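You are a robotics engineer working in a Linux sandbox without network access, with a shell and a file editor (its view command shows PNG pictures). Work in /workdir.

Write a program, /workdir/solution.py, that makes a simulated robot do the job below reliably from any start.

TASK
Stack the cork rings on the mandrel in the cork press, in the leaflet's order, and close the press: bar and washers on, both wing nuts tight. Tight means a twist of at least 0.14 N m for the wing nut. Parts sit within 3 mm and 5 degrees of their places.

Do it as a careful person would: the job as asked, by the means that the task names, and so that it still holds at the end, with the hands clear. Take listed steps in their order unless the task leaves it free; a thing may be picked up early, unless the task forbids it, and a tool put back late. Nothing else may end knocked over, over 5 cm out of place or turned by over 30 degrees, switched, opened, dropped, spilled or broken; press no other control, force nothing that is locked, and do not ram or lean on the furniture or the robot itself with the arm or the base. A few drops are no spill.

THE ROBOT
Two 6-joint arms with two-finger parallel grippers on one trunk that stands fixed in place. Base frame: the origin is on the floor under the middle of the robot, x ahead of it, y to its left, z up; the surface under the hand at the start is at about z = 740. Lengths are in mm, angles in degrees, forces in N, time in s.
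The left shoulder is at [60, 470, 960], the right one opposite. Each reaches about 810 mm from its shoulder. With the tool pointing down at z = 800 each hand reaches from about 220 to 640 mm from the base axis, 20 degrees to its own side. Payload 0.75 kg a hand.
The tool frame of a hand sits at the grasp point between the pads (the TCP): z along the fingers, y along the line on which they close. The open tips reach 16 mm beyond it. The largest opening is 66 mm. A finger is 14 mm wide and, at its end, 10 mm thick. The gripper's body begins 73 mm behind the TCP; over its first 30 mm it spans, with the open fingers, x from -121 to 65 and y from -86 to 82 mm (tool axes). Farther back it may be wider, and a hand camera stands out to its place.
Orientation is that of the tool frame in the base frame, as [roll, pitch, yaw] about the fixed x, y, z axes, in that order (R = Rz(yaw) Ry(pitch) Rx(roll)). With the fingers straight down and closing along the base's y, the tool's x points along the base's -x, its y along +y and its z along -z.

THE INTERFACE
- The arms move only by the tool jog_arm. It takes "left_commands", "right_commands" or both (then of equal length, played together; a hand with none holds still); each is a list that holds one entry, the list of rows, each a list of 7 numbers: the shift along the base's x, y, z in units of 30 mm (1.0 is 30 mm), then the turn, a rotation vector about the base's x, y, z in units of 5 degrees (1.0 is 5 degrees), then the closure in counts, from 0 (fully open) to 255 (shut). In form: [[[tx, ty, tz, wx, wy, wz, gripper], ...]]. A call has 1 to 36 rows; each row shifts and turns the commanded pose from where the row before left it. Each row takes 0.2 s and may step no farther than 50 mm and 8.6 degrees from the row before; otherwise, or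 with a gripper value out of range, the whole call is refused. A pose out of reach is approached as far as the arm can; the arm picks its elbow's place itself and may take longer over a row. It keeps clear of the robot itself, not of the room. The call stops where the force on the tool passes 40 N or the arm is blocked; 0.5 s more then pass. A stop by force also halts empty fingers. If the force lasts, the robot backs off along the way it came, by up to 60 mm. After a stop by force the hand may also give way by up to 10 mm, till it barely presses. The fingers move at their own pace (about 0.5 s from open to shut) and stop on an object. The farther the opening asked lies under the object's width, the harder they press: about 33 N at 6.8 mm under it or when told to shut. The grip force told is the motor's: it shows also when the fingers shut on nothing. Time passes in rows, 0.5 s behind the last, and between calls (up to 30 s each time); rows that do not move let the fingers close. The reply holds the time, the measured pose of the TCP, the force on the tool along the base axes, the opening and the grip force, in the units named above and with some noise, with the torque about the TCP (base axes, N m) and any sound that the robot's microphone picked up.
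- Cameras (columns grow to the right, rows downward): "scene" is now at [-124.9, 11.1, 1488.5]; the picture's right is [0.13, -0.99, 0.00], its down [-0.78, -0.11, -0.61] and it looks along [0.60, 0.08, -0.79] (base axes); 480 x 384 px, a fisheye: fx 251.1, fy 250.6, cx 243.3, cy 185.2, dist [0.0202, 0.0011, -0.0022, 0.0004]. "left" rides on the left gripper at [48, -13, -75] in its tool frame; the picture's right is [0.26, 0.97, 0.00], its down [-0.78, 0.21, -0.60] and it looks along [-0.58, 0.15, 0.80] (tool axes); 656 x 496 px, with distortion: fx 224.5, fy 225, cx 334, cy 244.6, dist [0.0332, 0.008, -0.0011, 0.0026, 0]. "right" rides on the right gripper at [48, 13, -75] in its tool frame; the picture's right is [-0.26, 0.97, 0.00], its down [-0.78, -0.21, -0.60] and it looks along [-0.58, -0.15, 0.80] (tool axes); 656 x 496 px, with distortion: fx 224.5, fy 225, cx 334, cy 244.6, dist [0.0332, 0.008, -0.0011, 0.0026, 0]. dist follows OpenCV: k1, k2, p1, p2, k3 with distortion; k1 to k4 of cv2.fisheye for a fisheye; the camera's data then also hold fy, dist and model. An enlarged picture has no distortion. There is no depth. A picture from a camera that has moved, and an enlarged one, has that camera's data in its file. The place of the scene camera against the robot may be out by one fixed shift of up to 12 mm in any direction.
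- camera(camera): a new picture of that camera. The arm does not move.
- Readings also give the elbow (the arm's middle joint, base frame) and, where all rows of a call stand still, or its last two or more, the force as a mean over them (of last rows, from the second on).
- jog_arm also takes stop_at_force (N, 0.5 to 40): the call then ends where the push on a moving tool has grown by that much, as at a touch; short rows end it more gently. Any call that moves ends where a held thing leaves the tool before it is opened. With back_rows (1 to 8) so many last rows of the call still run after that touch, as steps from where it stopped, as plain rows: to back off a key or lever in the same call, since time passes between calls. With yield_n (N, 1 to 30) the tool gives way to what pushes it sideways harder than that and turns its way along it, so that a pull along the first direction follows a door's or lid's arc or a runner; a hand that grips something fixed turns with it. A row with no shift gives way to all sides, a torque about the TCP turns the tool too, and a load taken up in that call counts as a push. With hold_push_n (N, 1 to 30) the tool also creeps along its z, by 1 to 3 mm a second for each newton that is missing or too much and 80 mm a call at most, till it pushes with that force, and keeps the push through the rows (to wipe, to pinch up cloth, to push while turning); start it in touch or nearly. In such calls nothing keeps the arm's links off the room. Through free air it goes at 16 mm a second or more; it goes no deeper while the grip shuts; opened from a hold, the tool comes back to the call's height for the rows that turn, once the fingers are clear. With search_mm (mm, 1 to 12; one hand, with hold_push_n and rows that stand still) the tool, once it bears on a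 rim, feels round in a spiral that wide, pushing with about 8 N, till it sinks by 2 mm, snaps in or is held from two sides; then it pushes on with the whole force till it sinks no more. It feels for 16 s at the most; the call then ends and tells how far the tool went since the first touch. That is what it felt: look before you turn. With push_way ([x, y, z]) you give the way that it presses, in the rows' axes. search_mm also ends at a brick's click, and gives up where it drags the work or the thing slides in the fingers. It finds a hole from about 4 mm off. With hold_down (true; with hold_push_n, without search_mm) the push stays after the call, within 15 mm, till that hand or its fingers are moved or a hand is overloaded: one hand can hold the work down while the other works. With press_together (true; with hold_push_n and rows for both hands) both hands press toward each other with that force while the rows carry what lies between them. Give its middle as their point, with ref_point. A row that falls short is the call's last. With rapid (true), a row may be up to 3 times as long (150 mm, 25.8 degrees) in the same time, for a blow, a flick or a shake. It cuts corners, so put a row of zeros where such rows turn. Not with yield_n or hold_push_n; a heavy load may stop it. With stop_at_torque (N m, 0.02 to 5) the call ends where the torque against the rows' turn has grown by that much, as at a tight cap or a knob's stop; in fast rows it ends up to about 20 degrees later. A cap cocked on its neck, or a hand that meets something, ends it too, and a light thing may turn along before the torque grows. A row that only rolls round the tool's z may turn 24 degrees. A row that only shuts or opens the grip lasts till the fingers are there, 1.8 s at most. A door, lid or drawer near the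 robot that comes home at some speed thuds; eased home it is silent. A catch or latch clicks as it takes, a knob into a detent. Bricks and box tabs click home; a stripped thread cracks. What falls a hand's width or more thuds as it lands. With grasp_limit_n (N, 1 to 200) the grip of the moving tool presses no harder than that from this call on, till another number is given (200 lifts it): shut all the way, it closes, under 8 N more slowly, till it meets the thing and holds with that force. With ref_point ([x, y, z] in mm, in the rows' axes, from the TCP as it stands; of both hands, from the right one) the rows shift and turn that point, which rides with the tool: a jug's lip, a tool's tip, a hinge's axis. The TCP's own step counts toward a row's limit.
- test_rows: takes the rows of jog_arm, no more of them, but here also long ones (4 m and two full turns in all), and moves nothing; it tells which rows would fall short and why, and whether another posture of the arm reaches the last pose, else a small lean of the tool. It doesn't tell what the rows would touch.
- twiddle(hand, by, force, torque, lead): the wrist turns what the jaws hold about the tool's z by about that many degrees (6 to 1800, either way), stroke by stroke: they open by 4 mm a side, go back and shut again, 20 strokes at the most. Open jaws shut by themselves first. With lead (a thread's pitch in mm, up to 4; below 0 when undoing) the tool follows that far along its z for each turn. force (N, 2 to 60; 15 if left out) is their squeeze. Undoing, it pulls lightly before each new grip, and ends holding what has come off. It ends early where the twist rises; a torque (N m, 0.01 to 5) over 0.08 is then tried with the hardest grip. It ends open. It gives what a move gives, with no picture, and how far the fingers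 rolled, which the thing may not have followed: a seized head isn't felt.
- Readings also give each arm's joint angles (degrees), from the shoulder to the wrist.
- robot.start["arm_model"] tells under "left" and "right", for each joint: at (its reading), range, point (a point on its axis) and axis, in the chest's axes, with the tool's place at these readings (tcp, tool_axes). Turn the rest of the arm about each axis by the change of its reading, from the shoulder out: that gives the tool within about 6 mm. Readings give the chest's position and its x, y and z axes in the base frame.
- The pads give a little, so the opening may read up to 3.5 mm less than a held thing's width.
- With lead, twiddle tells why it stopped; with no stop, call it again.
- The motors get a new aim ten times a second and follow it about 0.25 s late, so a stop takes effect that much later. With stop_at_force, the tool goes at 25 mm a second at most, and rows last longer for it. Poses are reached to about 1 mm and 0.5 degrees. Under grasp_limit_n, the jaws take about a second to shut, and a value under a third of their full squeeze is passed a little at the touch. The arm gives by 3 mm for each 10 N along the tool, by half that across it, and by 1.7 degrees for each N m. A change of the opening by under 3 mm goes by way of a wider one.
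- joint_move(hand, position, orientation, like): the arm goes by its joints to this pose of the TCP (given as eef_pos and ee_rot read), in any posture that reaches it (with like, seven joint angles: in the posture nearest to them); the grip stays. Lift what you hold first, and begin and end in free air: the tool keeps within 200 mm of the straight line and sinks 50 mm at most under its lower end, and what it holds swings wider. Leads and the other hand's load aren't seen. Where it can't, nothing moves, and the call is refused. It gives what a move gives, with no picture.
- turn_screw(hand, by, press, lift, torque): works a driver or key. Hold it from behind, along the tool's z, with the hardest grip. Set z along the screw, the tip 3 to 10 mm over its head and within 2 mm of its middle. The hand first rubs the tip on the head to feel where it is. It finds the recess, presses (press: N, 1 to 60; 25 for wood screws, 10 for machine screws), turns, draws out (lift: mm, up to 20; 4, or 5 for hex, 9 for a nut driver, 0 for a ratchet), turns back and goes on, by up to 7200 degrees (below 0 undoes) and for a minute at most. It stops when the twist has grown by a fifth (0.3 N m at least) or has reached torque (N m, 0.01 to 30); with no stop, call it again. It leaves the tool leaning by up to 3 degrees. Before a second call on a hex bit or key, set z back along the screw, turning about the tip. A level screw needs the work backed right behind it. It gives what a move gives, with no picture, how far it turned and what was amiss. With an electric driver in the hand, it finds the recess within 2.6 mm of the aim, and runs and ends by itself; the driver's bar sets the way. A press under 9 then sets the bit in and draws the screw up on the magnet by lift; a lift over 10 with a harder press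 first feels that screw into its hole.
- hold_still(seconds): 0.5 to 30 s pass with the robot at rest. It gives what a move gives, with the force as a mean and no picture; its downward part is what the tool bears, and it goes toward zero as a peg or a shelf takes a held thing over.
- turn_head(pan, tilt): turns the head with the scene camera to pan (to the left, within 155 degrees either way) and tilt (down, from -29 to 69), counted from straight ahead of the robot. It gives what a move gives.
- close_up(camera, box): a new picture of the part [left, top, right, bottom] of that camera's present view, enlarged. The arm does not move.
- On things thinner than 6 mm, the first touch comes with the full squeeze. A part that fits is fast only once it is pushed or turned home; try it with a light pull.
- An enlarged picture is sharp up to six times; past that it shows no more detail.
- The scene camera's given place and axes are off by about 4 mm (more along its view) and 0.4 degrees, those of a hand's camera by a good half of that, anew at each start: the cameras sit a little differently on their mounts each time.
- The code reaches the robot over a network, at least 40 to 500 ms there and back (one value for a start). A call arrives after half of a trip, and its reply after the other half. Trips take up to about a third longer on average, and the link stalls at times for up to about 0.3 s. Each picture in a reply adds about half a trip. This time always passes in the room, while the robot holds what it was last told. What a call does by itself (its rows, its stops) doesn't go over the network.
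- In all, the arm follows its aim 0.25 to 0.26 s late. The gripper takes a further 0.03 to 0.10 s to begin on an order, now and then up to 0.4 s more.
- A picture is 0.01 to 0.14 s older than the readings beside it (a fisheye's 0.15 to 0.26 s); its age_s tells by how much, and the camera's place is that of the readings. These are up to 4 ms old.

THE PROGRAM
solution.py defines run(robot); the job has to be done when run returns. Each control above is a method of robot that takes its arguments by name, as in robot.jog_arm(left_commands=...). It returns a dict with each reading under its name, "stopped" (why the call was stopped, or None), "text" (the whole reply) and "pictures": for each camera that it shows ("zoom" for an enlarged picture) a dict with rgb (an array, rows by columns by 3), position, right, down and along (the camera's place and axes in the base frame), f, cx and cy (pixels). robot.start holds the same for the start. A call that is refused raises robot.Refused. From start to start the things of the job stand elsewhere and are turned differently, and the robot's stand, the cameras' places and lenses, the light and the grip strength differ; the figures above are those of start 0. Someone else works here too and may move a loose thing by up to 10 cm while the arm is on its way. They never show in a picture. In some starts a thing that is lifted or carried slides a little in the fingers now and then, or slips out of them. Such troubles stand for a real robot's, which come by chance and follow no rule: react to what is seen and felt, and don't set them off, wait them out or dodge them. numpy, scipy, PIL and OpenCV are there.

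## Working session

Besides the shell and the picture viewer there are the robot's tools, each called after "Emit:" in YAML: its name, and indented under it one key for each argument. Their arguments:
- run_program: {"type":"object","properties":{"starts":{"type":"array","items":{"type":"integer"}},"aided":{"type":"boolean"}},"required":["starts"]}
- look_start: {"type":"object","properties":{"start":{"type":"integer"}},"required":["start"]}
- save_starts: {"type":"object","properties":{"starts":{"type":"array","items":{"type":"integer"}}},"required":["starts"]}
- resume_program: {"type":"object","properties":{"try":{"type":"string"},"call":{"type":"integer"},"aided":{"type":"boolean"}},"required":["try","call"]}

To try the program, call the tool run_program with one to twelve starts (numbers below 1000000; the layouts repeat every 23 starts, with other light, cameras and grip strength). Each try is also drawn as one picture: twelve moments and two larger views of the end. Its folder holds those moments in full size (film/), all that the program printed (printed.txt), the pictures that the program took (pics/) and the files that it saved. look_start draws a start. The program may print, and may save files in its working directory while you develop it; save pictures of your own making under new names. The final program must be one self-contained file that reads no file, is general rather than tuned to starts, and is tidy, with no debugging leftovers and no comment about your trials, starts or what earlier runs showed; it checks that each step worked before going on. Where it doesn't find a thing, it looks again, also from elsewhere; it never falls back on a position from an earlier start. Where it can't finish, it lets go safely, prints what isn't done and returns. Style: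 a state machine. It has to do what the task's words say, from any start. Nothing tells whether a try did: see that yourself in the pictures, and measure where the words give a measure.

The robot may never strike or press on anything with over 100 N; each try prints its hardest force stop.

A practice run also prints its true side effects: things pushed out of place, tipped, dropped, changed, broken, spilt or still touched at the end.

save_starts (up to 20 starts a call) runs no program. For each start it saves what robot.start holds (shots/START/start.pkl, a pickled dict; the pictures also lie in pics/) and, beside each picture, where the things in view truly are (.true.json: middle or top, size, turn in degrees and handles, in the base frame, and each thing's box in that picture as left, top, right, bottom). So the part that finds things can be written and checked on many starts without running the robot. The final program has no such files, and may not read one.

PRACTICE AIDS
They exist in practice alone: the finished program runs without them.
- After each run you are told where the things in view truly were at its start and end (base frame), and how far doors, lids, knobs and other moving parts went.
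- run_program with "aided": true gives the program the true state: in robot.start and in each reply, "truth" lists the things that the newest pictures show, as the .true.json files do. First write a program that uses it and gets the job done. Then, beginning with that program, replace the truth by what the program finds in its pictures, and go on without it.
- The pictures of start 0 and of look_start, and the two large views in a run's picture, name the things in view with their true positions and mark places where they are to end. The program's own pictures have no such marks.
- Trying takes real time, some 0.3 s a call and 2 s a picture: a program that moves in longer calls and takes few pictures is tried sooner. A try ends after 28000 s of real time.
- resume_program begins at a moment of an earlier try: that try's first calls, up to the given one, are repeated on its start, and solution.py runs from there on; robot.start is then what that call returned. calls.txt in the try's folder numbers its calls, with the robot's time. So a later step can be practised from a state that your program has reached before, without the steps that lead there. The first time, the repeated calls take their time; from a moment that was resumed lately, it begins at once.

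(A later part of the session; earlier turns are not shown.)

```bash
cd /workdir; cat src/e_kinematics.py src/f_arm.py; cat dev/x2.py; cat dev/mk.sh dev/lib.py
```

```text
# ---------------------------------------------------------------------------------------------
# The arm's kinematics, and how its true pose differs from its readings.
# ---------------------------------------------------------------------------------------------

SIDES = {"left": 1, "right": -1}
UPPER_ARM, FOREARM, HAND = np.array([59.55, 0, 300]), 300.0, 199.7
JOINT_LOW, JOINT_HIGH = np.array([-100, -95, 26, -160, 15, -165]), np.array([100, 66, 170, 160, 118, 165])


def shoulder(side):
    return np.array([60.0, 470.0 * SIDES[side], 960.0])


def links(side, q):
    """The frames of the upper arm, the forearm and the tool at the joint angles q."""
    upper = frame(shoulder(side), rot_z(q[0]) @ rot_y(q[1]))
    fore = upper @ frame(UPPER_ARM, rot_y(q[2]) @ rot_z(q[3]))
    return upper, fore, fore @ frame(FOREARM * UP, rot_y(q[4]) @ rot_z(q[5])) @ frame(HAND * UP)


def forward(side, q):
    return links(side, q)[2]


def solve(side, pose):
    """The joint angles for a tool pose; the arm stretched toward it if it is out of reach."""
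    wrist = pose[:3, 3] - HAND * pose[:3, 2] - shoulder(side)
    a, d = np.linalg.norm(UPPER_ARM), np.linalg.norm(wrist)
    lean = angle_between(wrist, UP)
    inner, outer = (np.degrees(np.arccos(np.clip((u * u + d * d - v * v) / (2 * u * d), -1, 1)))
                    for u, v in ((a, FOREARM), (FOREARM, a)))
    pitch = lean - inner - angle_between(UPPER_ARM, UP)
    hand = (rot_z(heading(wrist)) @ rot_y(lean + outer)).T @ pose[:3, :3]
    return np.array([heading(wrist), pitch, lean + outer - pitch, heading(hand[:, 2]),
                     angle_between(hand[:, 2], UP), heading([-hand[2, 0], hand[2, 1]])])


def strain(q):
    """What a posture costs: near zero when it is easy, infinite beyond the joints' ranges."""
    slack = np.minimum(q - JOINT_LOW, JOINT_HIGH - q)
    if slack.min() < 0:
        return np.inf
    return np.exp(-slack / 8).sum() + 2 * np.exp(-slack[2] / 12) + (q[3] / 150) ** 2 + (q[5] / 220) ** 2


def pointing(azimuth, tilt):
    """Tool axes that point down and, by tilt, toward the azimuth, with the hand's camera trailing."""
    return rot_z(azimuth) @ rot_y(180 - tilt)


class Calibration:
    """A Kalman filter for where one hand and its camera truly are, given the arm's readings."""

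    OFFSET, SAG, BASE, MOUNT, LOCAL = (slice(6 * k, 6 * k + 6) for k in range(5))
    SPREAD = np.array([3, 3, 3, 3, 3, 3, 0.01, 0.6, 0.8, 2, 2, 2, 12, 12, 8, 0.2, 0.2, 0.01,
                       2, 2, 2, 0.3, 0.3, 0.3, 0.6, 0.6, 0.6, 0.15, 0.15, 0.15])
    PICTURE_NOISE = np.diag([0.4, 0.4, 0.4, 0.1, 0.1, 0.1]) ** 2

    def __init__(self, side, mount):
        self.side, self.mount = side, mount
        self.x, self.covariance = np.zeros(30), np.diag(self.SPREAD ** 2)
        self.posture = np.zeros(6)

    def weight_torques(self, q):
        upper, fore, tool = links(self.side, q)
        wrist = apply(fore, FOREARM * UP)
        pitch_axis = (tool[:3, :3] @ rot_z(-q[5]))[:, 1]
        joints = [(upper[:3, 3], upper[:3, 1]), (fore[:3, 3], upper[:3, 1]),
                  (wrist, fore[:3, 2]), (wrist, pitch_axis), (wrist, tool[:3, 2])]
        masses = [(apply(tool, [-20, 0, -110]), 0.7), ((fore[:3, 3] + wrist) / 2, 0.6),
                  (apply(upper, UPPER_ARM / 2), 0.8)]
        return np.array([0] + [sum(0.0098 * mass * (axis[1] * (place - point)[0] - axis[0] * (place - point)[1])
                                   for place, mass in masses[:count])
                               for (point, axis), count in zip(joints, (3, 2, 1, 1, 1))])

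    def tool(self, q, x=None):
        """The true tool pose at the joint readings q."""
        x = self.x if x is None else x
        pose = forward(self.side, q + x[self.OFFSET] + x[self.SAG] * self.weight_torques(q))
        base = frame(shoulder(self.side))
        return nudged(nudged(base, x[self.BASE]) @ inverse(base) @ pose, x[self.LOCAL] * self.kinship(q))

    def camera(self, q, x=None):
        x = self.x if x is None else x
        return self.tool(q, x) @ nudged(self.mount, x[self.MOUNT])

    def joints(self, pose):
        """The joint readings at which the tool truly has that pose."""
        q = solve(self.side, pose)
        for _ in range(4):
            q = solve(self.side, nudged(forward(self.side, q), difference(pose, self.tool(q))))
        return q

    def kinship(self, q):
        """How much of the small error that was last seen still holds at the posture q."""
        return np.exp(-np.sum(((q - self.posture) / 45) ** 2))

    def expect(self, q):
        """Move on to the posture q: the camera's slope by the parameters and its pose's covariance."""
        kept = np.ones(30)
        kept[self.LOCAL], self.posture = min(self.kinship(q), 0.97), q
        self.x = self.x * kept
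        self.covariance = self.covariance * np.outer(kept, kept) + np.diag((1 - kept ** 2) * self.SPREAD ** 2)
        camera = self.camera(q)
        slope = jacobian(lambda x: difference(self.camera(q, x), camera), self.x, np.full(30, 0.01))[1]
        return slope, slope @ self.covariance @ slope.T + self.PICTURE_NOISE

    def learn(self, slope, miss, noise):
        gain = self.covariance @ slope.T @ np.linalg.inv(slope @ self.covariance @ slope.T + noise)
        self.x = self.x + gain @ miss
        self.covariance = self.covariance - gain @ slope @ self.covariance

    def register(self, view, q, landmarks, solids):
        """Learn from a wide picture of known things; tells whether they were recognised."""
        slope, covariance = self.expect(q)
        view.pose = self.camera(q)
        fit, pose = find_camera(view, covariance, landmarks, solids)
        if fit is None:
            return False
        noise = np.linalg.inv(fit.information / 12 + 1e-4 * np.eye(6)) + self.PICTURE_NOISE
        miss = difference(pose, view.pose)
        if miss @ np.linalg.solve(covariance + noise, miss) > 60:
            return False
        self.learn(slope, miss, noise)
        view.pose = self.camera(q)
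        return True


def find_camera(view, covariance, landmarks, solids):
    """The camera pose, within that covariance, from which the landmarks meet the picture's edges."""
    seen = [(thing, view.outline(thing.shape, thing.pose, solids, border=25)) for thing in landmarks]
    seen = [(thing, outline) for thing, outline in seen if len(outline[0]) > 10]
    if not seen:
        return None, None
    points = np.concatenate([apply(thing.pose, outline[0]) for thing, outline in seen]) - view.eye
    a, b = np.concatenate([outline[2] for _, outline in seen]).T
    chance = np.random.default_rng(0)
    some = chance.permutation(len(points))[:300]
    points, twice = points[some], np.c_[a * a - b * b, 2 * a * b][some]
    root = np.linalg.cholesky(covariance).T
    doubt = np.radians(np.sqrt(np.trace(covariance[3:, 3:]))) * view.focal[0]
    trials, start = np.zeros((1, 6)), view.pose
    for blurring, spread, count in ((3, 1.2, 8000), (2, 3 / doubt, 3000), (1, 1.5 / doubt, 1500))[int(doubt < 4):]:
        if doubt > 1.5:
            spread = 1.2 if len(trials) == 1 else min(spread, 0.5)
            trials = trials[chance.integers(len(trials), size=count)] + spread * chance.normal(size=(count, 6)) @ root
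            grain, scores = blur(view.grain, blurring), []
            for lot in np.split(trials, count // 250):
                axes = Rotation.from_rotvec(lot[:, 3:], degrees=True).as_matrix() @ start[:3, :3]
                met = view.sample(grain, view.pixel((points - lot[:, None, :3]) @ axes))
                scores.extend(np.maximum((met * twice).sum(2), 0).sum(1))
            trials = trials[np.argsort(scores)[:-41:-1]]
    sigma, fits = 2 * np.sqrt(np.diag(covariance)), []
    for trial in trials[:30:10]:
        view.pose = nudged(start, trial)
        fit = snap([(view, thing.shape) for thing, _ in seen],
                   lambda x: [view.pose @ inverse(nudged(view.pose, x)) @ thing.pose for thing, _ in seen],
                   sigma, (4, 2.5, 1.5) if doubt > 4 else (2, 1.5), solids)
        fits.append((fit, nudged(view.pose, fit.x)))
    view.pose = start
    fit, pose = max(fits, key=lambda f: f[0].evidence)
    return (fit, pose) if fit.score > 0.33 and fit.count > 80 else (None, None)


# ---------------------------------------------------------------------------------------------
# One arm: its body, its motions and its camera.
# ---------------------------------------------------------------------------------------------

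WIDEST, TIP = 66.0, 16.0


def block(xs, ys, zs):
    return Shape(1).box(xs, ys, zs, drawn=False).solids[0]


def finger_shape(side):
    """A finger in the tool's axes, with the inner edge of its tip at y = 0."""
    sections = [(TIP, -5, 5, 0, 1.5), (0, -10.6, 9.5, 1, 7), (-35, -23, 19.5, 3.5, 22), (-55, -30, 25, 5, 26)]
    rings = [np.array([(x0, side * y0, z), (x1, side * y0, z), (x1, side * y1, z), (x0, side * y1, z)], float)
             for z, x0, x1, y0, y1 in sections]
    shape = Shape(1.0)
    shape.solids.append(Solid(np.concatenate([*rings, rings[-1] - 18 * UP])))
    return shape


FINGERS = {side: finger_shape(side) for side in (-1, 1)}
HAND_BODY = [block((-35, 30), (-84, 84), (-105, -73)), block((28, 65), (-30, 30), (-100, -73)),
             block((-121, -35), (-32, 32), (-160, -97)), block((-40, 35), (-45, 45), (-225, -105))]
FOREARM_BODY = block((-30, 30), (-35, 35), (0, FOREARM))


def fingers(tool, opening):
    return [shape.solids[0].at(tool @ frame([0, side * opening / 2, 0])) for side, shape in FINGERS.items()]


class Obstacles:
    """Solids standing on the table, to be kept clear of."""

    def __init__(self, solids):
        self.solids = list(solids)
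        self.low, self.high = (np.array([getattr(s, end) for s in self.solids]).reshape(-1, 3)
                               for end in ("low", "high"))

    def gap(self, solid, enough):
        """The solid's distance from the nearest of them and from the table, up to enough."""
        near = np.flatnonzero((np.maximum(self.low - solid.high, solid.low - self.high) < enough).all(1))
        return min(enough, solid.low[2] - TABLE, *(solid.gap(self.solids[k]) for k in near))

    def room(self, side, tool, opening, enough=20):
        """The free room round the fingers, and round the rest of the hand and the forearm."""
        forearm = FOREARM_BODY.at(links(side, solve(side, tool))[1])
        return (min(self.gap(solid, enough) for solid in fingers(tool, opening)),
                min(self.gap(solid, enough) for solid in (forearm, *(s.at(tool) for s in HAND_BODY))))


class Arm:
    """Moves one hand to true poses. The joints stick, so their slack is tracked and taken up."""

    SLACK = np.array([0.13, 0.75, 0.45, 0.12, 0.17, 0.17])

    def __init__(self, robot, side):
        self.robot, self.side = robot, side
        self.read(robot.start)
        self.lens = View.of(robot.start["pictures"][side])
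        self.calibration = Calibration(side, inverse(forward(side, self.q)) @ self.lens.pose)
        self.slack, self.closure = np.zeros(6), 0
        self.load = None   # the thing in the fingers, in the tool's frame

    def read(self, reply):
        self.q = np.array(reply[f"{self.side}_joint angles"], float)[[0, 1, 3, 4, 5, 6]]
        self.q[[0, 3, 5]] *= -SIDES[self.side]
        self.opening, self.squeeze = reply[f"{self.side}_opening"], reply[f"{self.side}_finger_force"]
        self.force, self.torque = (np.array(reply[f"{self.side}_{key}"]) for key in ("wrist_force", "ft_torque"))
        self.stopped = reply.get("stopped")

    @property
    def pose(self):
        return self.calibration.tool(self.q)

    @property
    def held(self):
        """The thing in the fingers, in the base frame."""
        return Thing(self.load.kind, self.pose @ self.load.pose)

    def jog(self, steps, **options):
        """Play steps (shift in mm, turn in degrees) of the commanded pose; tells whether all were played."""
        rows = [[*map(float, np.divide(step, [30, 30, 30, 5, 5, 5])), self.closure] for step in steps]
        for lot in np.array_split(np.arange(len(rows)), -(-len(rows) // 36)):
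            self.read(self.robot.jog_arm(**{f"{self.side}_commands": [[rows[k] for k in lot]]}, **options))
            if self.stopped:
                self.slack = np.zeros(6)
                return False
        return True

    def follow(self, postures, rest=2, **options):
        """Go through these postures, one to a row, each joint's command leading it by its slack."""
        start, lead, steps = self.q, self.slack, []
        aim = forward(self.side, start + lead)
        for before, posture in zip([start, *postures], postures):
            lead = np.clip(lead + 25 * (posture - before), -self.SLACK, self.SLACK)
            step, aim = difference(forward(self.side, posture + lead), aim), forward(self.side, posture + lead)
            parts = int(max(np.linalg.norm(step[:3]) / 48, np.linalg.norm(step[3:]) / 8.4)) + 1
            steps += [step / parts] * parts
        done = self.jog(steps + [np.zeros(6)] * rest, **options)
        if done:
            behind = lead + postures[-1] - self.q
            moved = np.abs(self.q - start) > 0.25
            self.slack = np.where(moved, lead, np.clip(behind, -self.SLACK, self.SLACK))
        return done

    @staticmethod
    def eased(count):
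        share = np.arange(1, count + 1) / count
        return 0.3 * share + 0.7 * share * share * (3 - 2 * share)

    def swing_to(self, q, pace=30):
        """Go straight in joint space, by about pace mm a row."""
        way = difference(forward(self.side, q), forward(self.side, self.q))
        length = max(np.linalg.norm(way[:3]), 5 * np.linalg.norm(way[3:]), 3 * np.abs(q - self.q).max())
        return self.follow([self.q + share * (q - self.q) for share in self.eased(int(length / pace) + 2)])

    def glide(self, pose, pace=8, **options):
        """Go straight to a true tool pose, by about pace mm a row."""
        start, goal = forward(self.side, self.q), forward(self.side, self.calibration.joints(pose))
        way = difference(goal, start)
        count = int(max(np.linalg.norm(way[:3]), 3 * np.linalg.norm(way[3:])) / pace) + 1
        shares = np.arange(1, count + 1) / count if options else self.eased(count)
        return self.follow([solve(self.side, nudged(start, share * way)) for share in shares], **options)

    def trim(self, shift, point, rows=1, rise=1.0, **options):
        """Shift a point of the hand a little with the joints that stick least; the hand may lean for it."""
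        def travel(q):
            return difference(forward(self.side, q) @ frame(point), forward(self.side, self.q) @ frame(point))

        weights = np.array([10, 10, 10 * rise, 1, 1, 1])[:, None]
        free = [0, 1, 3, 4, 5] if rise else [0, 3, 4, 5]
        slope = jacobian(travel, self.q, np.full(6, 0.01))[1][:, free] * weights
        change = np.zeros(6)
        change[free] = np.linalg.solve(slope.T @ slope + 0.3 * np.eye(len(free)),
                                       slope.T @ (np.r_[shift, 0, 0, 0] * weights[:, 0]))
        return self.follow([self.q + change * (k + 1) / rows for k in range(rows)], **options)

    def settle(self, pose, point=(0, 0, 0), level=0.5, height=1.0, tries=8):
        """Bring the hand to a true pose, with that point of it to within level and height mm."""
        for _ in range(tries):
            miss = difference(pose @ frame(point), self.pose @ frame(point))
            if np.linalg.norm(miss[:3]) > 4 or np.linalg.norm(miss[3:]) > 1.6:
                done = self.glide(pose, 5)
            elif np.hypot(*miss[:2]) > level or abs(miss[2]) > height:
                done = self.trim(miss[:3], point, rise=float(abs(miss[2]) > 0.6 * height))
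            else:
                return True
            if not done:
                return False
        return np.linalg.norm(miss[:3]) < 2 * (level + height)

    def grip(self, opening, **options):
        """Set the fingers' opening; 0 shuts them on whatever is between them."""
        self.closure = int(round(255 * np.clip(1 - opening / WIDEST, 0, 1)))
        return self.jog([np.zeros(6)] * 4, **options)

    def clear_way(self, postures, obstacles, margin):
        """Whether the hand and its load keep clear on straight joint moves through these postures."""
        for a, b in zip(postures, postures[1:]):
            length = 8 * np.abs(b - a)[:3].max() + 3 * np.abs(b - a)[3:].max()
            for share in np.linspace(0, 1, int(length / 15) + 2):
                q = a + share * (b - a)
                tool = self.calibration.tool(q)
                away = min(np.linalg.norm(difference(tool, self.calibration.tool(end))[:3])
                           for end in (postures[0], postures[-1]))
                need = min(margin, 0.25 * away - 2)
                load = Thing(self.load.kind, tool @ self.load.pose).solids if self.load else []
                if min(*obstacles.room(self.side, tool, self.opening, margin),
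                       *(obstacles.gap(solid, margin) for solid in load)) < need:
                    return False
        return True

    def raised(self, q, z, drawn_in=0):
        """A posture like q with the tool at least at the height z, drawn in as far as that takes."""
        tool = forward(self.side, q)
        inward = unit((shoulder(self.side) - tool[:3, 3]) * [1, 1, 0])
        for back in range(drawn_in, 300, 20):
            above = solve(self.side, shifted(tool, max(z - tool[2, 3], 0) * UP + back * inward))
            if above[2] > JOINT_LOW[2] + 5:
                break
        if np.abs(above - q)[[3, 5]].max() > 60:
            above[[3, 5]] = q[[3, 5]]
        return np.clip(above, JOINT_LOW, JOINT_HIGH)

    def route(self, goal, obstacles):
        """The shortest of a few ways up, over and down to the goal posture that keeps clear."""
        def lifts(q):
            return [[]] + [[self.raised(q, z, back)] for z in (830, 900, 990, 1060, 1130) for back in (0, 100)]

        def length(way):
            return sum(np.linalg.norm((b - a) * [1, 1, 1, 0.4, 0.4, 0.3]) + 5 for a, b in zip(way, way[1:]))

        ways = sorted(([self.q, *up, *down, goal] for up in lifts(self.q) for down in lifts(goal)), key=length)
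        for margin in (25, 10):
            for way in ways:
                if self.clear_way(way, obstacles, margin):
                    return way[1:]
        return None

    def travel(self, pose, obstacles):
        """Go to a true tool pose through free air; tells whether the hand got there."""
        way = self.route(self.calibration.joints(pose), obstacles)
        if way is None or not all(self.swing_to(q, 22 if self.load else 30) for q in way):
            return False
        return np.linalg.norm(difference(pose, self.pose)[:3]) < 4 or self.glide(pose)

    def look(self, points=None, border=0):
        """A picture from the hand: wide, or enlarged to hold these points and border mm round them."""
        self.lens.pose = self.calibration.camera(self.q)
        if points is None:
            view = View.of(self.robot.camera(camera=self.side)["pictures"][self.side])
        else:
            pixels, size = self.lens.project(points), np.array(self.lens.rgb.shape[1::-1])
            extent = np.ptp(pixels, axis=0) + 2 * border * self.lens.scale(np.mean(points, 0))
            half = size / 2 * np.clip((extent / size).max(), 1 / 5, 0.8)
            middle = np.clip((pixels.min(0) + pixels.max(0)) / 2, half, size - half)
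            box = [int(round(value)) for value in (*(middle - half), *(middle + half))]
            view = View.of(self.robot.close_up(camera=self.side, box=box)["pictures"]["zoom"])
        nominal = forward(self.side, self.q) @ self.calibration.mount
        view.pose = self.lens.pose @ frame(axes=np.eye(3) if points is None else nominal[:3, :3].T @ view.pose[:3, :3])
        view.blinds = fingers(self.pose, self.opening) + (self.held.solids if self.load and points is None else [])
        return view


import pickle, os, time, resource
WANT=['mandrel','bar']+['burl']*3+['plain']*6+['red']*2+['green']+['washer']*2+['nut']*2
def park_pose(h): return frame([230,440*SIDES[h],1090],pointing(0,0))
def run(robot):
    t0=time.time(); arms={h:Arm(robot,h) for h in SIDES}; robot.turn_head(pan=0,tilt=48)
    for h,a in arms.items(): a.swing_to(solve(h,park_pose(h)))
    r=robot.camera(camera='scene'); pics=[]
    for v in (105,182):
        for u in range(36,345,77): pics.append(robot.close_up(camera='scene',box=[u,v,u+84,v+84])['pictures']['zoom'])
    S=Survey(make_plan([View.of(p) for p in pics])); W=S.fixtures(); W+=S.parts(W,WANT[:-4]); del S
    u=View.of(r['pictures']['scene']).project(apply(W[3].pose,[80,0,130])).astype(int)
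    leaf=robot.close_up(camera='scene',box=[int(u[0]-60),int(u[1]-45),int(u[0]+60),int(u[1]+45)])['pictures']['zoom']
    pickle.dump(dict(tiles=pics,truth=r.get('truth'),scene=r['pictures']['scene'],leaf=leaf),open('survey.pkl','wb'))
    marks=[w for w in W if w.kind in FIXTURES[:3] or w.kind in RINGS and w.tilt<4]; sol=solids_of(W); O=Obstacles(sol); P=W[0].place; log=[]; txt=''
    for h,a in arms.items():
        s=SIDES[h]
        for dx,dy,z,az,tilt,roll in ((-170,170,1030,0,0,0),(-120,230,1010,-55,20,10),(-190,60,1010,25,15,-25),(-170,200,930,-25,28,0)):
            p=np.array([max(P[0]+dx,280),np.clip(s*(P[1]+s*dy),0,450)*s,z]); T=frame(p,pointing(s*az,tilt)@rot_z(s*roll))
            ok=a.travel(T,O); v=a.look(); before=a.pose; ok2=a.calibration.register(v,a.q,marks,sol); txt+=' %d%d:%.1f/%.1f'%(ok,ok2,*np.linalg.norm(difference(a.pose,before).reshape(2,3),axis=1))
        T=frame([300,300*s,900],pointing(0,0)); a.travel(T,O)
        for o in (66,40,24,8):
            a.grip(o); v=a.look(apply(a.pose,[[0,-o/2,0],[0,o/2,0]]),22); log.append((h,o,a.opening,v.rgb,inverse(a.lens.pose)@v.pose,v.focal,v.centre,a.calibration.mount,a.calibration.x.copy()))
        a.grip(66)
        if h=='left':
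            T=frame([P[0]-60,max(P[1]+60,50),975],pointing(-20,35)); a.travel(T,O); st=[]
            rng=np.random.default_rng(0)
            for k in range(6):
                G=shifted(T,rng.uniform(-8,8,3)); n=[0]; j=a.jog
                def cj(*x,**kw): n[0]+=1; return j(*x,**kw)
                a.jog=cj; a.settle(G,level=.4); del a.jog; e=difference(G,a.pose); G=shifted(a.pose,[0,0,-6]); a.trim([0,0,-6],(0,0,0),4); st.append('%d:%.1f,%.1f>%s'%(n[0],np.hypot(*e[:2]),e[2],np.round(difference(G,a.pose)[:3],1)))
            txt+='\n'+' '.join(st)+'\n'
        a.travel(park_pose(h),O)
    pickle.dump(log,open('fingers.pkl','wb'))
    open('log.txt','w').write(txt+f'\nmem {resource.getrusage(0).ru_maxrss//1024} cpu {time.process_time():.0f} wall {time.time()-t0:.0f}\n')
#!/bin/bash
# usage: mk.sh main.py
cat /workdir/src/[a-y]_*.py "$@" > /workdir/solution.py; python3 -m py_compile /workdir/solution.py && wc -l /workdir/solution.py
import glob, pickle, sys, time, json
for _f in sorted(glob.glob('/workdir/src/[a-y]_*.py')):
    exec(compile(open(_f).read(), _f, 'exec'), globals())
from util import montage, lastrun
np.set_printoptions(precision=2, suppress=True, linewidth=200)
def overlay(view, pts, box=None, k=2, cols=((0,255,255),(255,0,255),(0,255,0),(255,255,0)), gamma=1.0):
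    im = view.rgb
    if box is None: box = (0, 0, im.shape[1], im.shape[0])
    box = [int(b) for b in box]
    M = np.float32([[k,0,-box[0]*k+(k-1)/2],[0,k,-box[1]*k+(k-1)/2]])
    im = cv2.warpAffine(im, M, (int((box[2]-box[0])*k), int((box[3]-box[1])*k)), flags=cv2.INTER_CUBIC)
    im = (255*(np.clip(im,0,255)/255.)**gamma).astype(np.uint8)
    for i, P in enumerate(pts):
        for u in (np.asarray(P).reshape(-1,2)-box[:2])*k+(k-1)/2:
            if np.abs(u).max()<1e4: cv2.circle(im, tuple(np.round(u*8).astype(int)), 6, cols[i%len(cols)], -1, cv2.LINE_AA, 3)
    return im
```

Emit:
run_program:
  starts: [12,13,14,15]
  aided: true

```text
start 12: the program ran to its end; ended at 188 s after 102 calls; force stops 0; side effects: none; picture: runs/011_start12/film.png
truly, at the start (base frame, mm): burl cork ring middle [341.0, 321.0, 746.0], turned 152.0 degrees; burl cork ring middle [553.0, 128.0, 746.0], turned -33.0 degrees; trim cork ring middle [368.0, 3.0, 743.0], turned -59.0 degrees; plain cork ring middle [354.0, 140.0, 746.0], turned -20.0 degrees; plain cork ring middle [530.0, 332.0, 759.0], turned 157.0 degrees; plain cork ring middle [581.0, 36.0, 746.0], turned 135.0 degrees; trim cork ring middle [489.0, 243.0, 751.0], turned 100.0 degrees; plain cork ring middle [700.0, 408.0, 746.0], turned 125.0 degrees; plain cork ring middle [436.0, 220.0, 758.0], turned 91.0 degrees; plain cork ring middle [644.0, 210.0, 746.0], turned -170.0 degrees; trim cork ring middle [331.0, 221.0, 743.0], turned 134.0 degrees; burl cork ring middle [329.0, -72.0, 746.0], turned 16.0 degrees; steel mandrel middle [633.0, -313.0, 836.0], turned 85.0 degrees; press bar middle [614.0, -192.0, 763.0], turned -109.0 degrees; wide washer middle [363.0, -388.0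, 741.0], turned 40.0 degrees; wide washer middle [549.0, -241.0, 749.0], turned -89.0 degrees
truly, at the end (base frame, mm): burl cork ring middle [341.0, 321.0, 746.0], turned 152.0 degrees; burl cork ring middle [553.0, 128.0, 746.0], turned -33.0 degrees; trim cork ring middle [368.0, 3.0, 743.0], turned -59.0 degrees; plain cork ring middle [354.0, 140.0, 746.0], turned -20.0 degrees; plain cork ring middle [530.0, 332.0, 759.0], turned 157.0 degrees; plain cork ring middle [581.0, 36.0, 746.0], turned 135.0 degrees; trim cork ring middle [489.0, 243.0, 751.0], turned 100.0 degrees; plain cork ring middle [436.0, 220.0, 758.0], turned 91.0 degrees; plain cork ring middle [644.0, 210.0, 746.0], turned -170.0 degrees; trim cork ring middle [331.0, 221.0, 743.0], turned 134.0 degrees; burl cork ring middle [329.0, -72.0, 746.0], turned 16.0 degrees; steel mandrel middle [633.0, -313.0, 836.0], turned 85.0 degrees; press bar middle [614.0, -192.0, 763.0], turned -109.0 degrees; wide washer middle [363.0, -388.0, 741.0], turned 40.0 degrees; wing nut middle [409.0, -73.0, 746.0], turned 91.0 degrees; wing nut middle [316.0, -364.0, 749.0], turned 102.0 degrees

start 13: the program ran to its end; ended at 167 s after 99 calls; force stops 0; side effects: none; picture: runs/011_start13/film.png
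truly, at the start (base frame, mm): burl cork ring middle [328.0, 260.0, 746.0], turned 88.0 degrees; burl cork ring middle [475.0, 248.0, 746.0], turned -6.0 degrees; trim cork ring middle [307.0, -164.0, 743.0], turned -154.0 degrees; plain cork ring middle [528.0, 65.0, 753.0], turned 30.0 degrees; plain cork ring middle [306.0, -244.0, 746.0], turned -141.0 degrees; plain cork ring middle [512.0, -170.0, 746.0], turned -63.0 degrees; trim cork ring middle [567.0, -187.0, 743.0], turned -73.0 degrees; plain cork ring middle [343.0, -99.0, 746.0], turned 127.0 degrees; plain cork ring middle [279.0, 96.0, 746.0], turned -6.0 degrees; plain cork ring middle [393.0, 150.0, 754.0], turned -125.0 degrees; trim cork ring middle [574.0, 0.0, 743.0], turned -180.0 degrees; burl cork ring middle [272.0, -50.0, 746.0], turned 114.0 degrees; steel mandrel middle [433.0, -552.0, 836.0], turned 82.0 degrees; press bar middle [442.0, -376.0, 757.0], turned -126.0 degrees; wide washer middle [368.0, -497.0, 753.0], turned -169.0 degrees; wide washer middle [396.0, -554.0, 749.0], turned 177.0 degrees
truly, at the end (base frame, mm): burl cork ring middle [328.0, 260.0, 746.0], turned 88.0 degrees; burl cork ring middle [475.0, 248.0, 746.0], turned -6.0 degrees; trim cork ring middle [307.0, -164.0, 743.0], turned -154.0 degrees; plain cork ring middle [528.0, 65.0, 753.0], turned 30.0 degrees; plain cork ring middle [306.0, -244.0, 746.0], turned -141.0 degrees; plain cork ring middle [512.0, -170.0, 746.0], turned -63.0 degrees; trim cork ring middle [567.0, -187.0, 743.0], turned -73.0 degrees; plain cork ring middle [343.0, -99.0, 746.0], turned 127.0 degrees; plain cork ring middle [279.0, 96.0, 746.0], turned -6.0 degrees; plain cork ring middle [393.0, 150.0, 754.0], turned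 -125.0 degrees; trim cork ring middle [574.0, 0.0, 743.0], turned -180.0 degrees; burl cork ring middle [272.0, -50.0, 746.0], turned 114.0 degrees; steel mandrel middle [433.0, -552.0, 836.0], turned 82.0 degrees; press bar middle [442.0, -376.0, 757.0], turned -126.0 degrees; wide washer middle [368.0, -497.0, 753.0], turned -169.0 degrees; wide washer middle [396.0, -554.0, 749.0], turned 177.0 degrees

start 14: the program ran to its end; ended at 173 s after 101 calls; force stops 0; side effects: none; picture: runs/011_start14/film.png
truly, at the start (base frame, mm): burl cork ring middle [290.0, 121.0, 746.0], turned -67.0 degrees; burl cork ring middle [284.0, 179.0, 746.0], turned -151.0 degrees; trim cork ring middle [426.0, 316.0, 756.0], turned -87.0 degrees; plain cork ring middle [376.0, -75.0, 749.0], turned -81.0 degrees; plain cork ring middle [497.0, 289.0, 758.0], turned -168.0 degrees; plain cork ring middle [371.0, 74.0, 746.0], turned 62.0 degrees; trim cork ring middle [585.0, 209.0, 743.0], turned -64.0 degrees; plain cork ring middle [378.0, 406.0, 746.0], turned -166.0 degrees; plain cork ring middle [659.0, 342.0, 746.0], turned -62.0 degrees; plain cork ring middle [301.0, 32.0, 746.0], turned -163.0 degrees; trim cork ring middle [274.0, 270.0, 743.0], turned -9.0 degrees; burl cork ring middle [550.0, 97.0, 746.0], turned 4.0 degrees; steel mandrel middle [503.0, -411.0, 836.0], turned 95.0 degrees; press bar middle [500.0, -276.0, 755.0], turned -115.0 degrees; wide washer middle [327.0, -32.0, 741.0], turned 117.0 degrees; wide washer middle [428.0, -144.0, 743.0], turned -61.0 degrees
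truly, at the end (base frame, mm): burl cork ring middle [290.0, 121.0, 746.0], turned -67.0 degrees; burl cork ring middle [284.0, 179.0, 746.0], turned -151.0 degrees; trim cork ring middle [426.0, 316.0, 756.0], turned -87.0 degrees; plain cork ring middle [376.0, -75.0, 749.0], turned -81.0 degrees; plain cork ring middle [497.0, 289.0, 758.0], turned -168.0 degrees; plain cork ring middle [371.0, 74.0, 746.0], turned 62.0 degrees; trim cork ring middle [585.0, 209.0, 743.0], turned -64.0 degrees; plain cork ring middle [378.0, 406.0, 746.0], turned -166.0 degrees; plain cork ring middle [301.0, 32.0, 746.0], turned -163.0 degrees; trim cork ring middle [274.0, 270.0, 743.0], turned -9.0 degrees; burl cork ring middle [550.0, 97.0, 746.0], turned 4.0 degrees; steel mandrel middle [503.0, -411.0, 836.0], turned 95.0 degrees; press bar middle [500.0, -276.0, 755.0], turned -115.0 degrees; wide washer middle [327.0, -32.0, 741.0], turned 117.0 degrees; wide washer middle [428.0, -144.0, 743.0], turned -61.0 degrees; wing nut middle [335.0, -154.0, 749.0], turned 139.0 degrees

start 15: the program ran to its end; ended at 244 s after 113 calls; force stops 0; side effects: none; picture: runs/011_start15/film.png
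truly, at the start (base frame, mm): burl cork ring middle [349.0, 11.0, 746.0], turned -133.0 degrees; burl cork ring middle [552.0, 240.0, 746.0], turned 116.0 degrees; trim cork ring middle [271.0, 143.0, 743.0], turned -46.0 degrees; plain cork ring middle [336.0, 73.0, 746.0], turned 120.0 degrees; plain cork ring middle [289.0, 286.0, 746.0], turned 138.0 degrees; plain cork ring middle [658.0, 325.0, 746.0], turned 105.0 degrees; trim cork ring middle [411.0, 297.0, 751.0], turned 156.0 degrees; plain cork ring middle [543.0, 11.0, 746.0], turned 156.0 degrees; plain cork ring middle [547.0, 69.0, 746.0], turned 40.0 degrees; plain cork ring middle [500.0, -105.0, 746.0], turned -32.0 degrees; trim cork ring middle [547.0, 128.0, 743.0], turned -47.0 degrees; burl cork ring middle [280.0, 77.0, 746.0], turned 179.0 degrees; steel mandrel middle [491.0, -370.0, 836.0], turned 90.0 degrees; press bar middle [358.0, -182.0, 752.0], turned -177.0 degrees; wide washer middle [566.0, -363.0, 741.0], turned 126.0 degrees; wing nut middle [306.0, -314.0, 749.0], turned 18.0 degrees
truly, at the end (base frame, mm): burl cork ring middle [349.0, 11.0, 746.0], turned -133.0 degrees; burl cork ring middle [552.0, 240.0, 746.0], turned 116.0 degrees; trim cork ring middle [271.0, 143.0, 743.0], turned -46.0 degrees; plain cork ring middle [336.0, 73.0, 746.0], turned 120.0 degrees; plain cork ring middle [289.0, 286.0, 746.0], turned 138.0 degrees; plain cork ring middle [658.0, 325.0, 746.0], turned 105.0 degrees; trim cork ring middle [411.0, 297.0, 751.0], turned 156.0 degrees; plain cork ring middle [543.0, 11.0, 746.0], turned 156.0 degrees; plain cork ring middle [547.0, 69.0, 746.0], turned 40.0 degrees; trim cork ring middle [547.0, 128.0, 743.0], turned -47.0 degrees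; burl cork ring middle [280.0, 77.0, 746.0], turned 179.0 degrees; steel mandrel middle [491.0, -370.0, 836.0], turned 90.0 degrees; press bar middle [358.0, -182.0, 752.0], turned -177.0 degrees; wide washer middle [566.0, -363.0, 741.0], turned 126.0 degrees; wing nut middle [306.0, -314.0, 749.0], turned 18.0 degrees; wing nut middle [261.0, -428.0, 749.0], turned 88.0 degrees
```

```bash
cd /workdir; for s in 12 13 14 15; do cat runs/011_start$s/log.txt; echo; done; ls runs/011_start12 runs/011_start12/pics | head -50; cat dev/c1.py; cat dev/util.py; du -sh runs; df -h /workdir | tail -1
```

```text
 11:11.7/2.5 11:2.8/0.7 11:8.0/0.6 11:1.6/0.2
8:0.4,0.2>[ 0.6 -0.9 -1. ] 8:1.7,0.0>[ 0.4 -1.4 -1. ] 8:0.0,0.0>[-0.  -1.4 -4.9] 2:0.3,-0.6>[-0.5  0.3 -1.3] 7:0.3,-0.6>[-0.2 -0.9 -3.6] 5:0.3,-0.0>[-0.5 -0.7 -5.8]
 11:1.7/2.0 11:4.4/0.3 11:3.6/0.4 11:1.1/0.1
mem 208 cpu 33 wall 191

 11:8.0/1.5 11:5.0/0.1 11:1.4/0.3 11:2.5/0.2
5:0.2,-0.1>[0.4 0.1 0. ] 2:0.3,-0.6>[ 2.2 -2.1 -1.1] 8:0.3,0.5>[-0.  -0.5 -5.5] 8:0.3,-0.5>[ 0.1  0.5 -2.4] 2:0.3,-0.4>[-0.1  0.5 -1.9] 8:0.9,-0.6>[-0.2 -0.7 -5.1]
 11:3.7/1.9 11:4.1/0.5 11:2.6/0.6 11:1.0/0.5
mem 211 cpu 35 wall 186

 11:5.6/2.8 11:2.3/0.4 11:3.2/0.0 11:0.6/0.2
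4:0.3,1.0>[-1.5 -0.4 -0.8] 8:1.5,0.9>[-0.6 -2.2 -4. ] 1:0.1,-0.5>[-0.7  0.4 -1.2] 8:0.5,-0.5>[-2.1 -1.1 -5.3] 4:0.3,-0.3>[ 0.4 -1.1  1.7] 8:1.2,-2.4>[ 0.1  0.5 -3.1]
 11:11.7/3.0 11:3.9/0.1 11:8.2/1.0 11:1.9/0.2
mem 208 cpu 34 wall 184

 11:9.7/2.3 11:4.1/0.2 11:2.7/0.4 11:1.2/0.4
6:0.3,0.6>[ 0.8 -2.6 -0.1] 8:1.0,0.2>[ 0.2 -1.4 -4.8] 8:1.4,-1.5>[ 0.6 -0.6 -4.7] 7:0.1,0.0>[-0.3 -0.4 -4.9] 8:1.2,-0.3>[ 1.4 -1.2  1.2] 8:1.3,-0.7>[-0.2 -1.2 -4.7]
 11:3.6/0.9 11:4.6/0.3 11:5.7/0.6 11:1.0/0.4
mem 207 cpu 35 wall 230

runs/011_start12:
calls.txt
film
film.png
fingers.pkl
log.txt
pics
printed.txt
solution.py
survey.pkl

runs/011_start12/pics:
000_left.json
000_left.png
000_right.json
000_right.png
000_scene.json
000_scene.png
005_scene.json
005_scene.png
006_zoom.json
006_zoom.png
007_zoom.json
007_zoom.png
008_zoom.json
008_zoom.png
009_zoom.json
009_zoom.png
010_zoom.json
010_zoom.png
011_zoom.json
011_zoom.png
012_zoom.json
012_zoom.png
013_zoom.json
013_zoom.png
014_zoom.json
014_zoom.png
015_zoom.json
015_zoom.png
016_zoom.json
016_zoom.png
019_left.json
019_left.png
022_left.json
022_left.png
025_left.json
025_left.png
028_left.json
028_left.png
from lib import *
from multiprocessing import Pool
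cv2.setNumThreads(1)
WANT=['mandrel','bar']+['burl']*3+['plain']*6+['red']*2+['green']+['washer']*2+['nut']*2
def load(s):
    g=glob.glob(f'/workdir/runs/*_start{s}/survey.pkl')
    if g:
        d=pickle.load(open(sorted(g)[-1],'rb')); return make_plan([View.of(p) for p in d['tiles']]),d['truth']
    d=pickle.load(open(f'/workdir/runs/005_start{s}/out.pkl','rb'))
    return make_plan([View.of(r['pictures']['zoom']) for r in d[2:11]]), d[1]['truth']
def name(k): return {'red':'trim','green':'trim'}.get(k,k)
def one(s):
    t=time.process_time(); plan,truth=load(s); z0=plan.eye[2]; S=Survey(plan); F=S.fixtures(); t1=time.process_time()-t; P=S.parts(F,WANT); t=time.process_time()-t
    E=[]
    for th in P:
        c=[x for x in truth if name(th.kind) in x['name'] and span(x['centre'],th.place)<30]
        if c: x=min(c,key=lambda x:span(x['centre'],th.place)); E.append((th,np.r_[th.place+(5.2*th.pose[:3,2] if th.kind=='nut' else 0)-x['centre'],th.tilt-x['tilt']]))
        else: E.append((th,None))
    G=[(th,e) for th,e in E if e is not None]; m=np.median([e for _,e in G],0); w=np.median([-(e-m)[0]/(th.place[1]-50) for th,e in G if abs(th.place[1]-50)>150])
    for th,e in G: e[0]+=w*(th.place[1]-50); e[1]-=w*(th.place[0]-480)
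    m=np.median([e for _,e in G],0)
    txt=f'{s}: {t1:.0f}/{t:.0f}s dz{plan.eye[2]-z0:.1f} fix {np.round([f.score for f in F],2)} off {m[:3].round(1)} n={len(P)} '+' '.join(f'{k[0]}{min([p.score for p in P if p.kind==k],default=0):.2f}' for k in HEIGHT)
    for th,e in E:
        if e is None:
            if th.kind!='nut' or th.score<.5: txt+=f' | ?{th.kind} {th.place.round()} {th.score:.2f}'
        elif np.abs(e[:3]-m[:3]).max()>3.5 or abs(e[3])>6: txt+=f' | {th.kind} {(e-m).round()} {th.score:.2f}'
    miss=list(WANT); [miss.remove(p.kind) for p in P]
    if miss: txt+=f' MISSING {miss} '+str([(x['centre'],x['tilt']) for x in truth if not any(span(x['centre'],p.place)<20 for p in P)])
    im=overlay(plan,[np.concatenate([plan.outline(f.shape,f.pose)[1] for f in F[:3]]),np.concatenate([plan.outline(p.shape,p.pose)[1][::2] for p in P]),np.concatenate([plan.project(f.solids[0].corners) for f in F[3:]]+[np.zeros((1,2))])],(100,100,2500,1133),.7)
    cv2.imwrite(f'../pics/plan{s}.jpg',im[...,::-1]); pickle.dump([(x.kind,x.pose) for x in F+P],open(f'/tmp/world{s}.pkl','wb'))
    return txt
if __name__=='__main__':
    L=[int(a) for a in sys.argv[1:]] or range(12)
    with Pool(2) as p:
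        for t in p.imap(one,L): print(t)
import numpy as np, cv2, glob, pickle
def montage(ims,path,cols=3,size=None,gamma=1.0,labels=None):
    out=[]
    h=size[1] if size else max(i.shape[0] for i in ims); w=size[0] if size else max(i.shape[1] for i in ims)
    for k,i in enumerate(ims):
        if i.ndim==2: i=np.dstack([i]*3)
        i=np.clip(i,0,255).astype(np.uint8)
        s=min(w/i.shape[1],h/i.shape[0])
        if size: i=cv2.resize(i,(int(i.shape[1]*s),int(i.shape[0]*s)),interpolation=cv2.INTER_AREA if s<1 else cv2.INTER_CUBIC)
        c=np.zeros((h,w,3),np.uint8); c[:i.shape[0],:i.shape[1]]=(255*(i/255.)**gamma)
        if labels: cv2.putText(c,str(labels[k]),(3,13),0,0.45,(255,255,0),1,cv2.LINE_AA)
        out.append(c)
    while len(out)%cols: out.append(np.zeros((h,w,3),np.uint8))
    W=np.vstack([np.hstack(out[i:i+cols]) for i in range(0,len(out),cols)])
    cv2.imwrite(path,W[...,::-1])
def lastrun(k=-1): return sorted(glob.glob('/workdir/runs/*'))[k]
568M	runs
/dev/vda        252G  2.0G   80G   3% /
```

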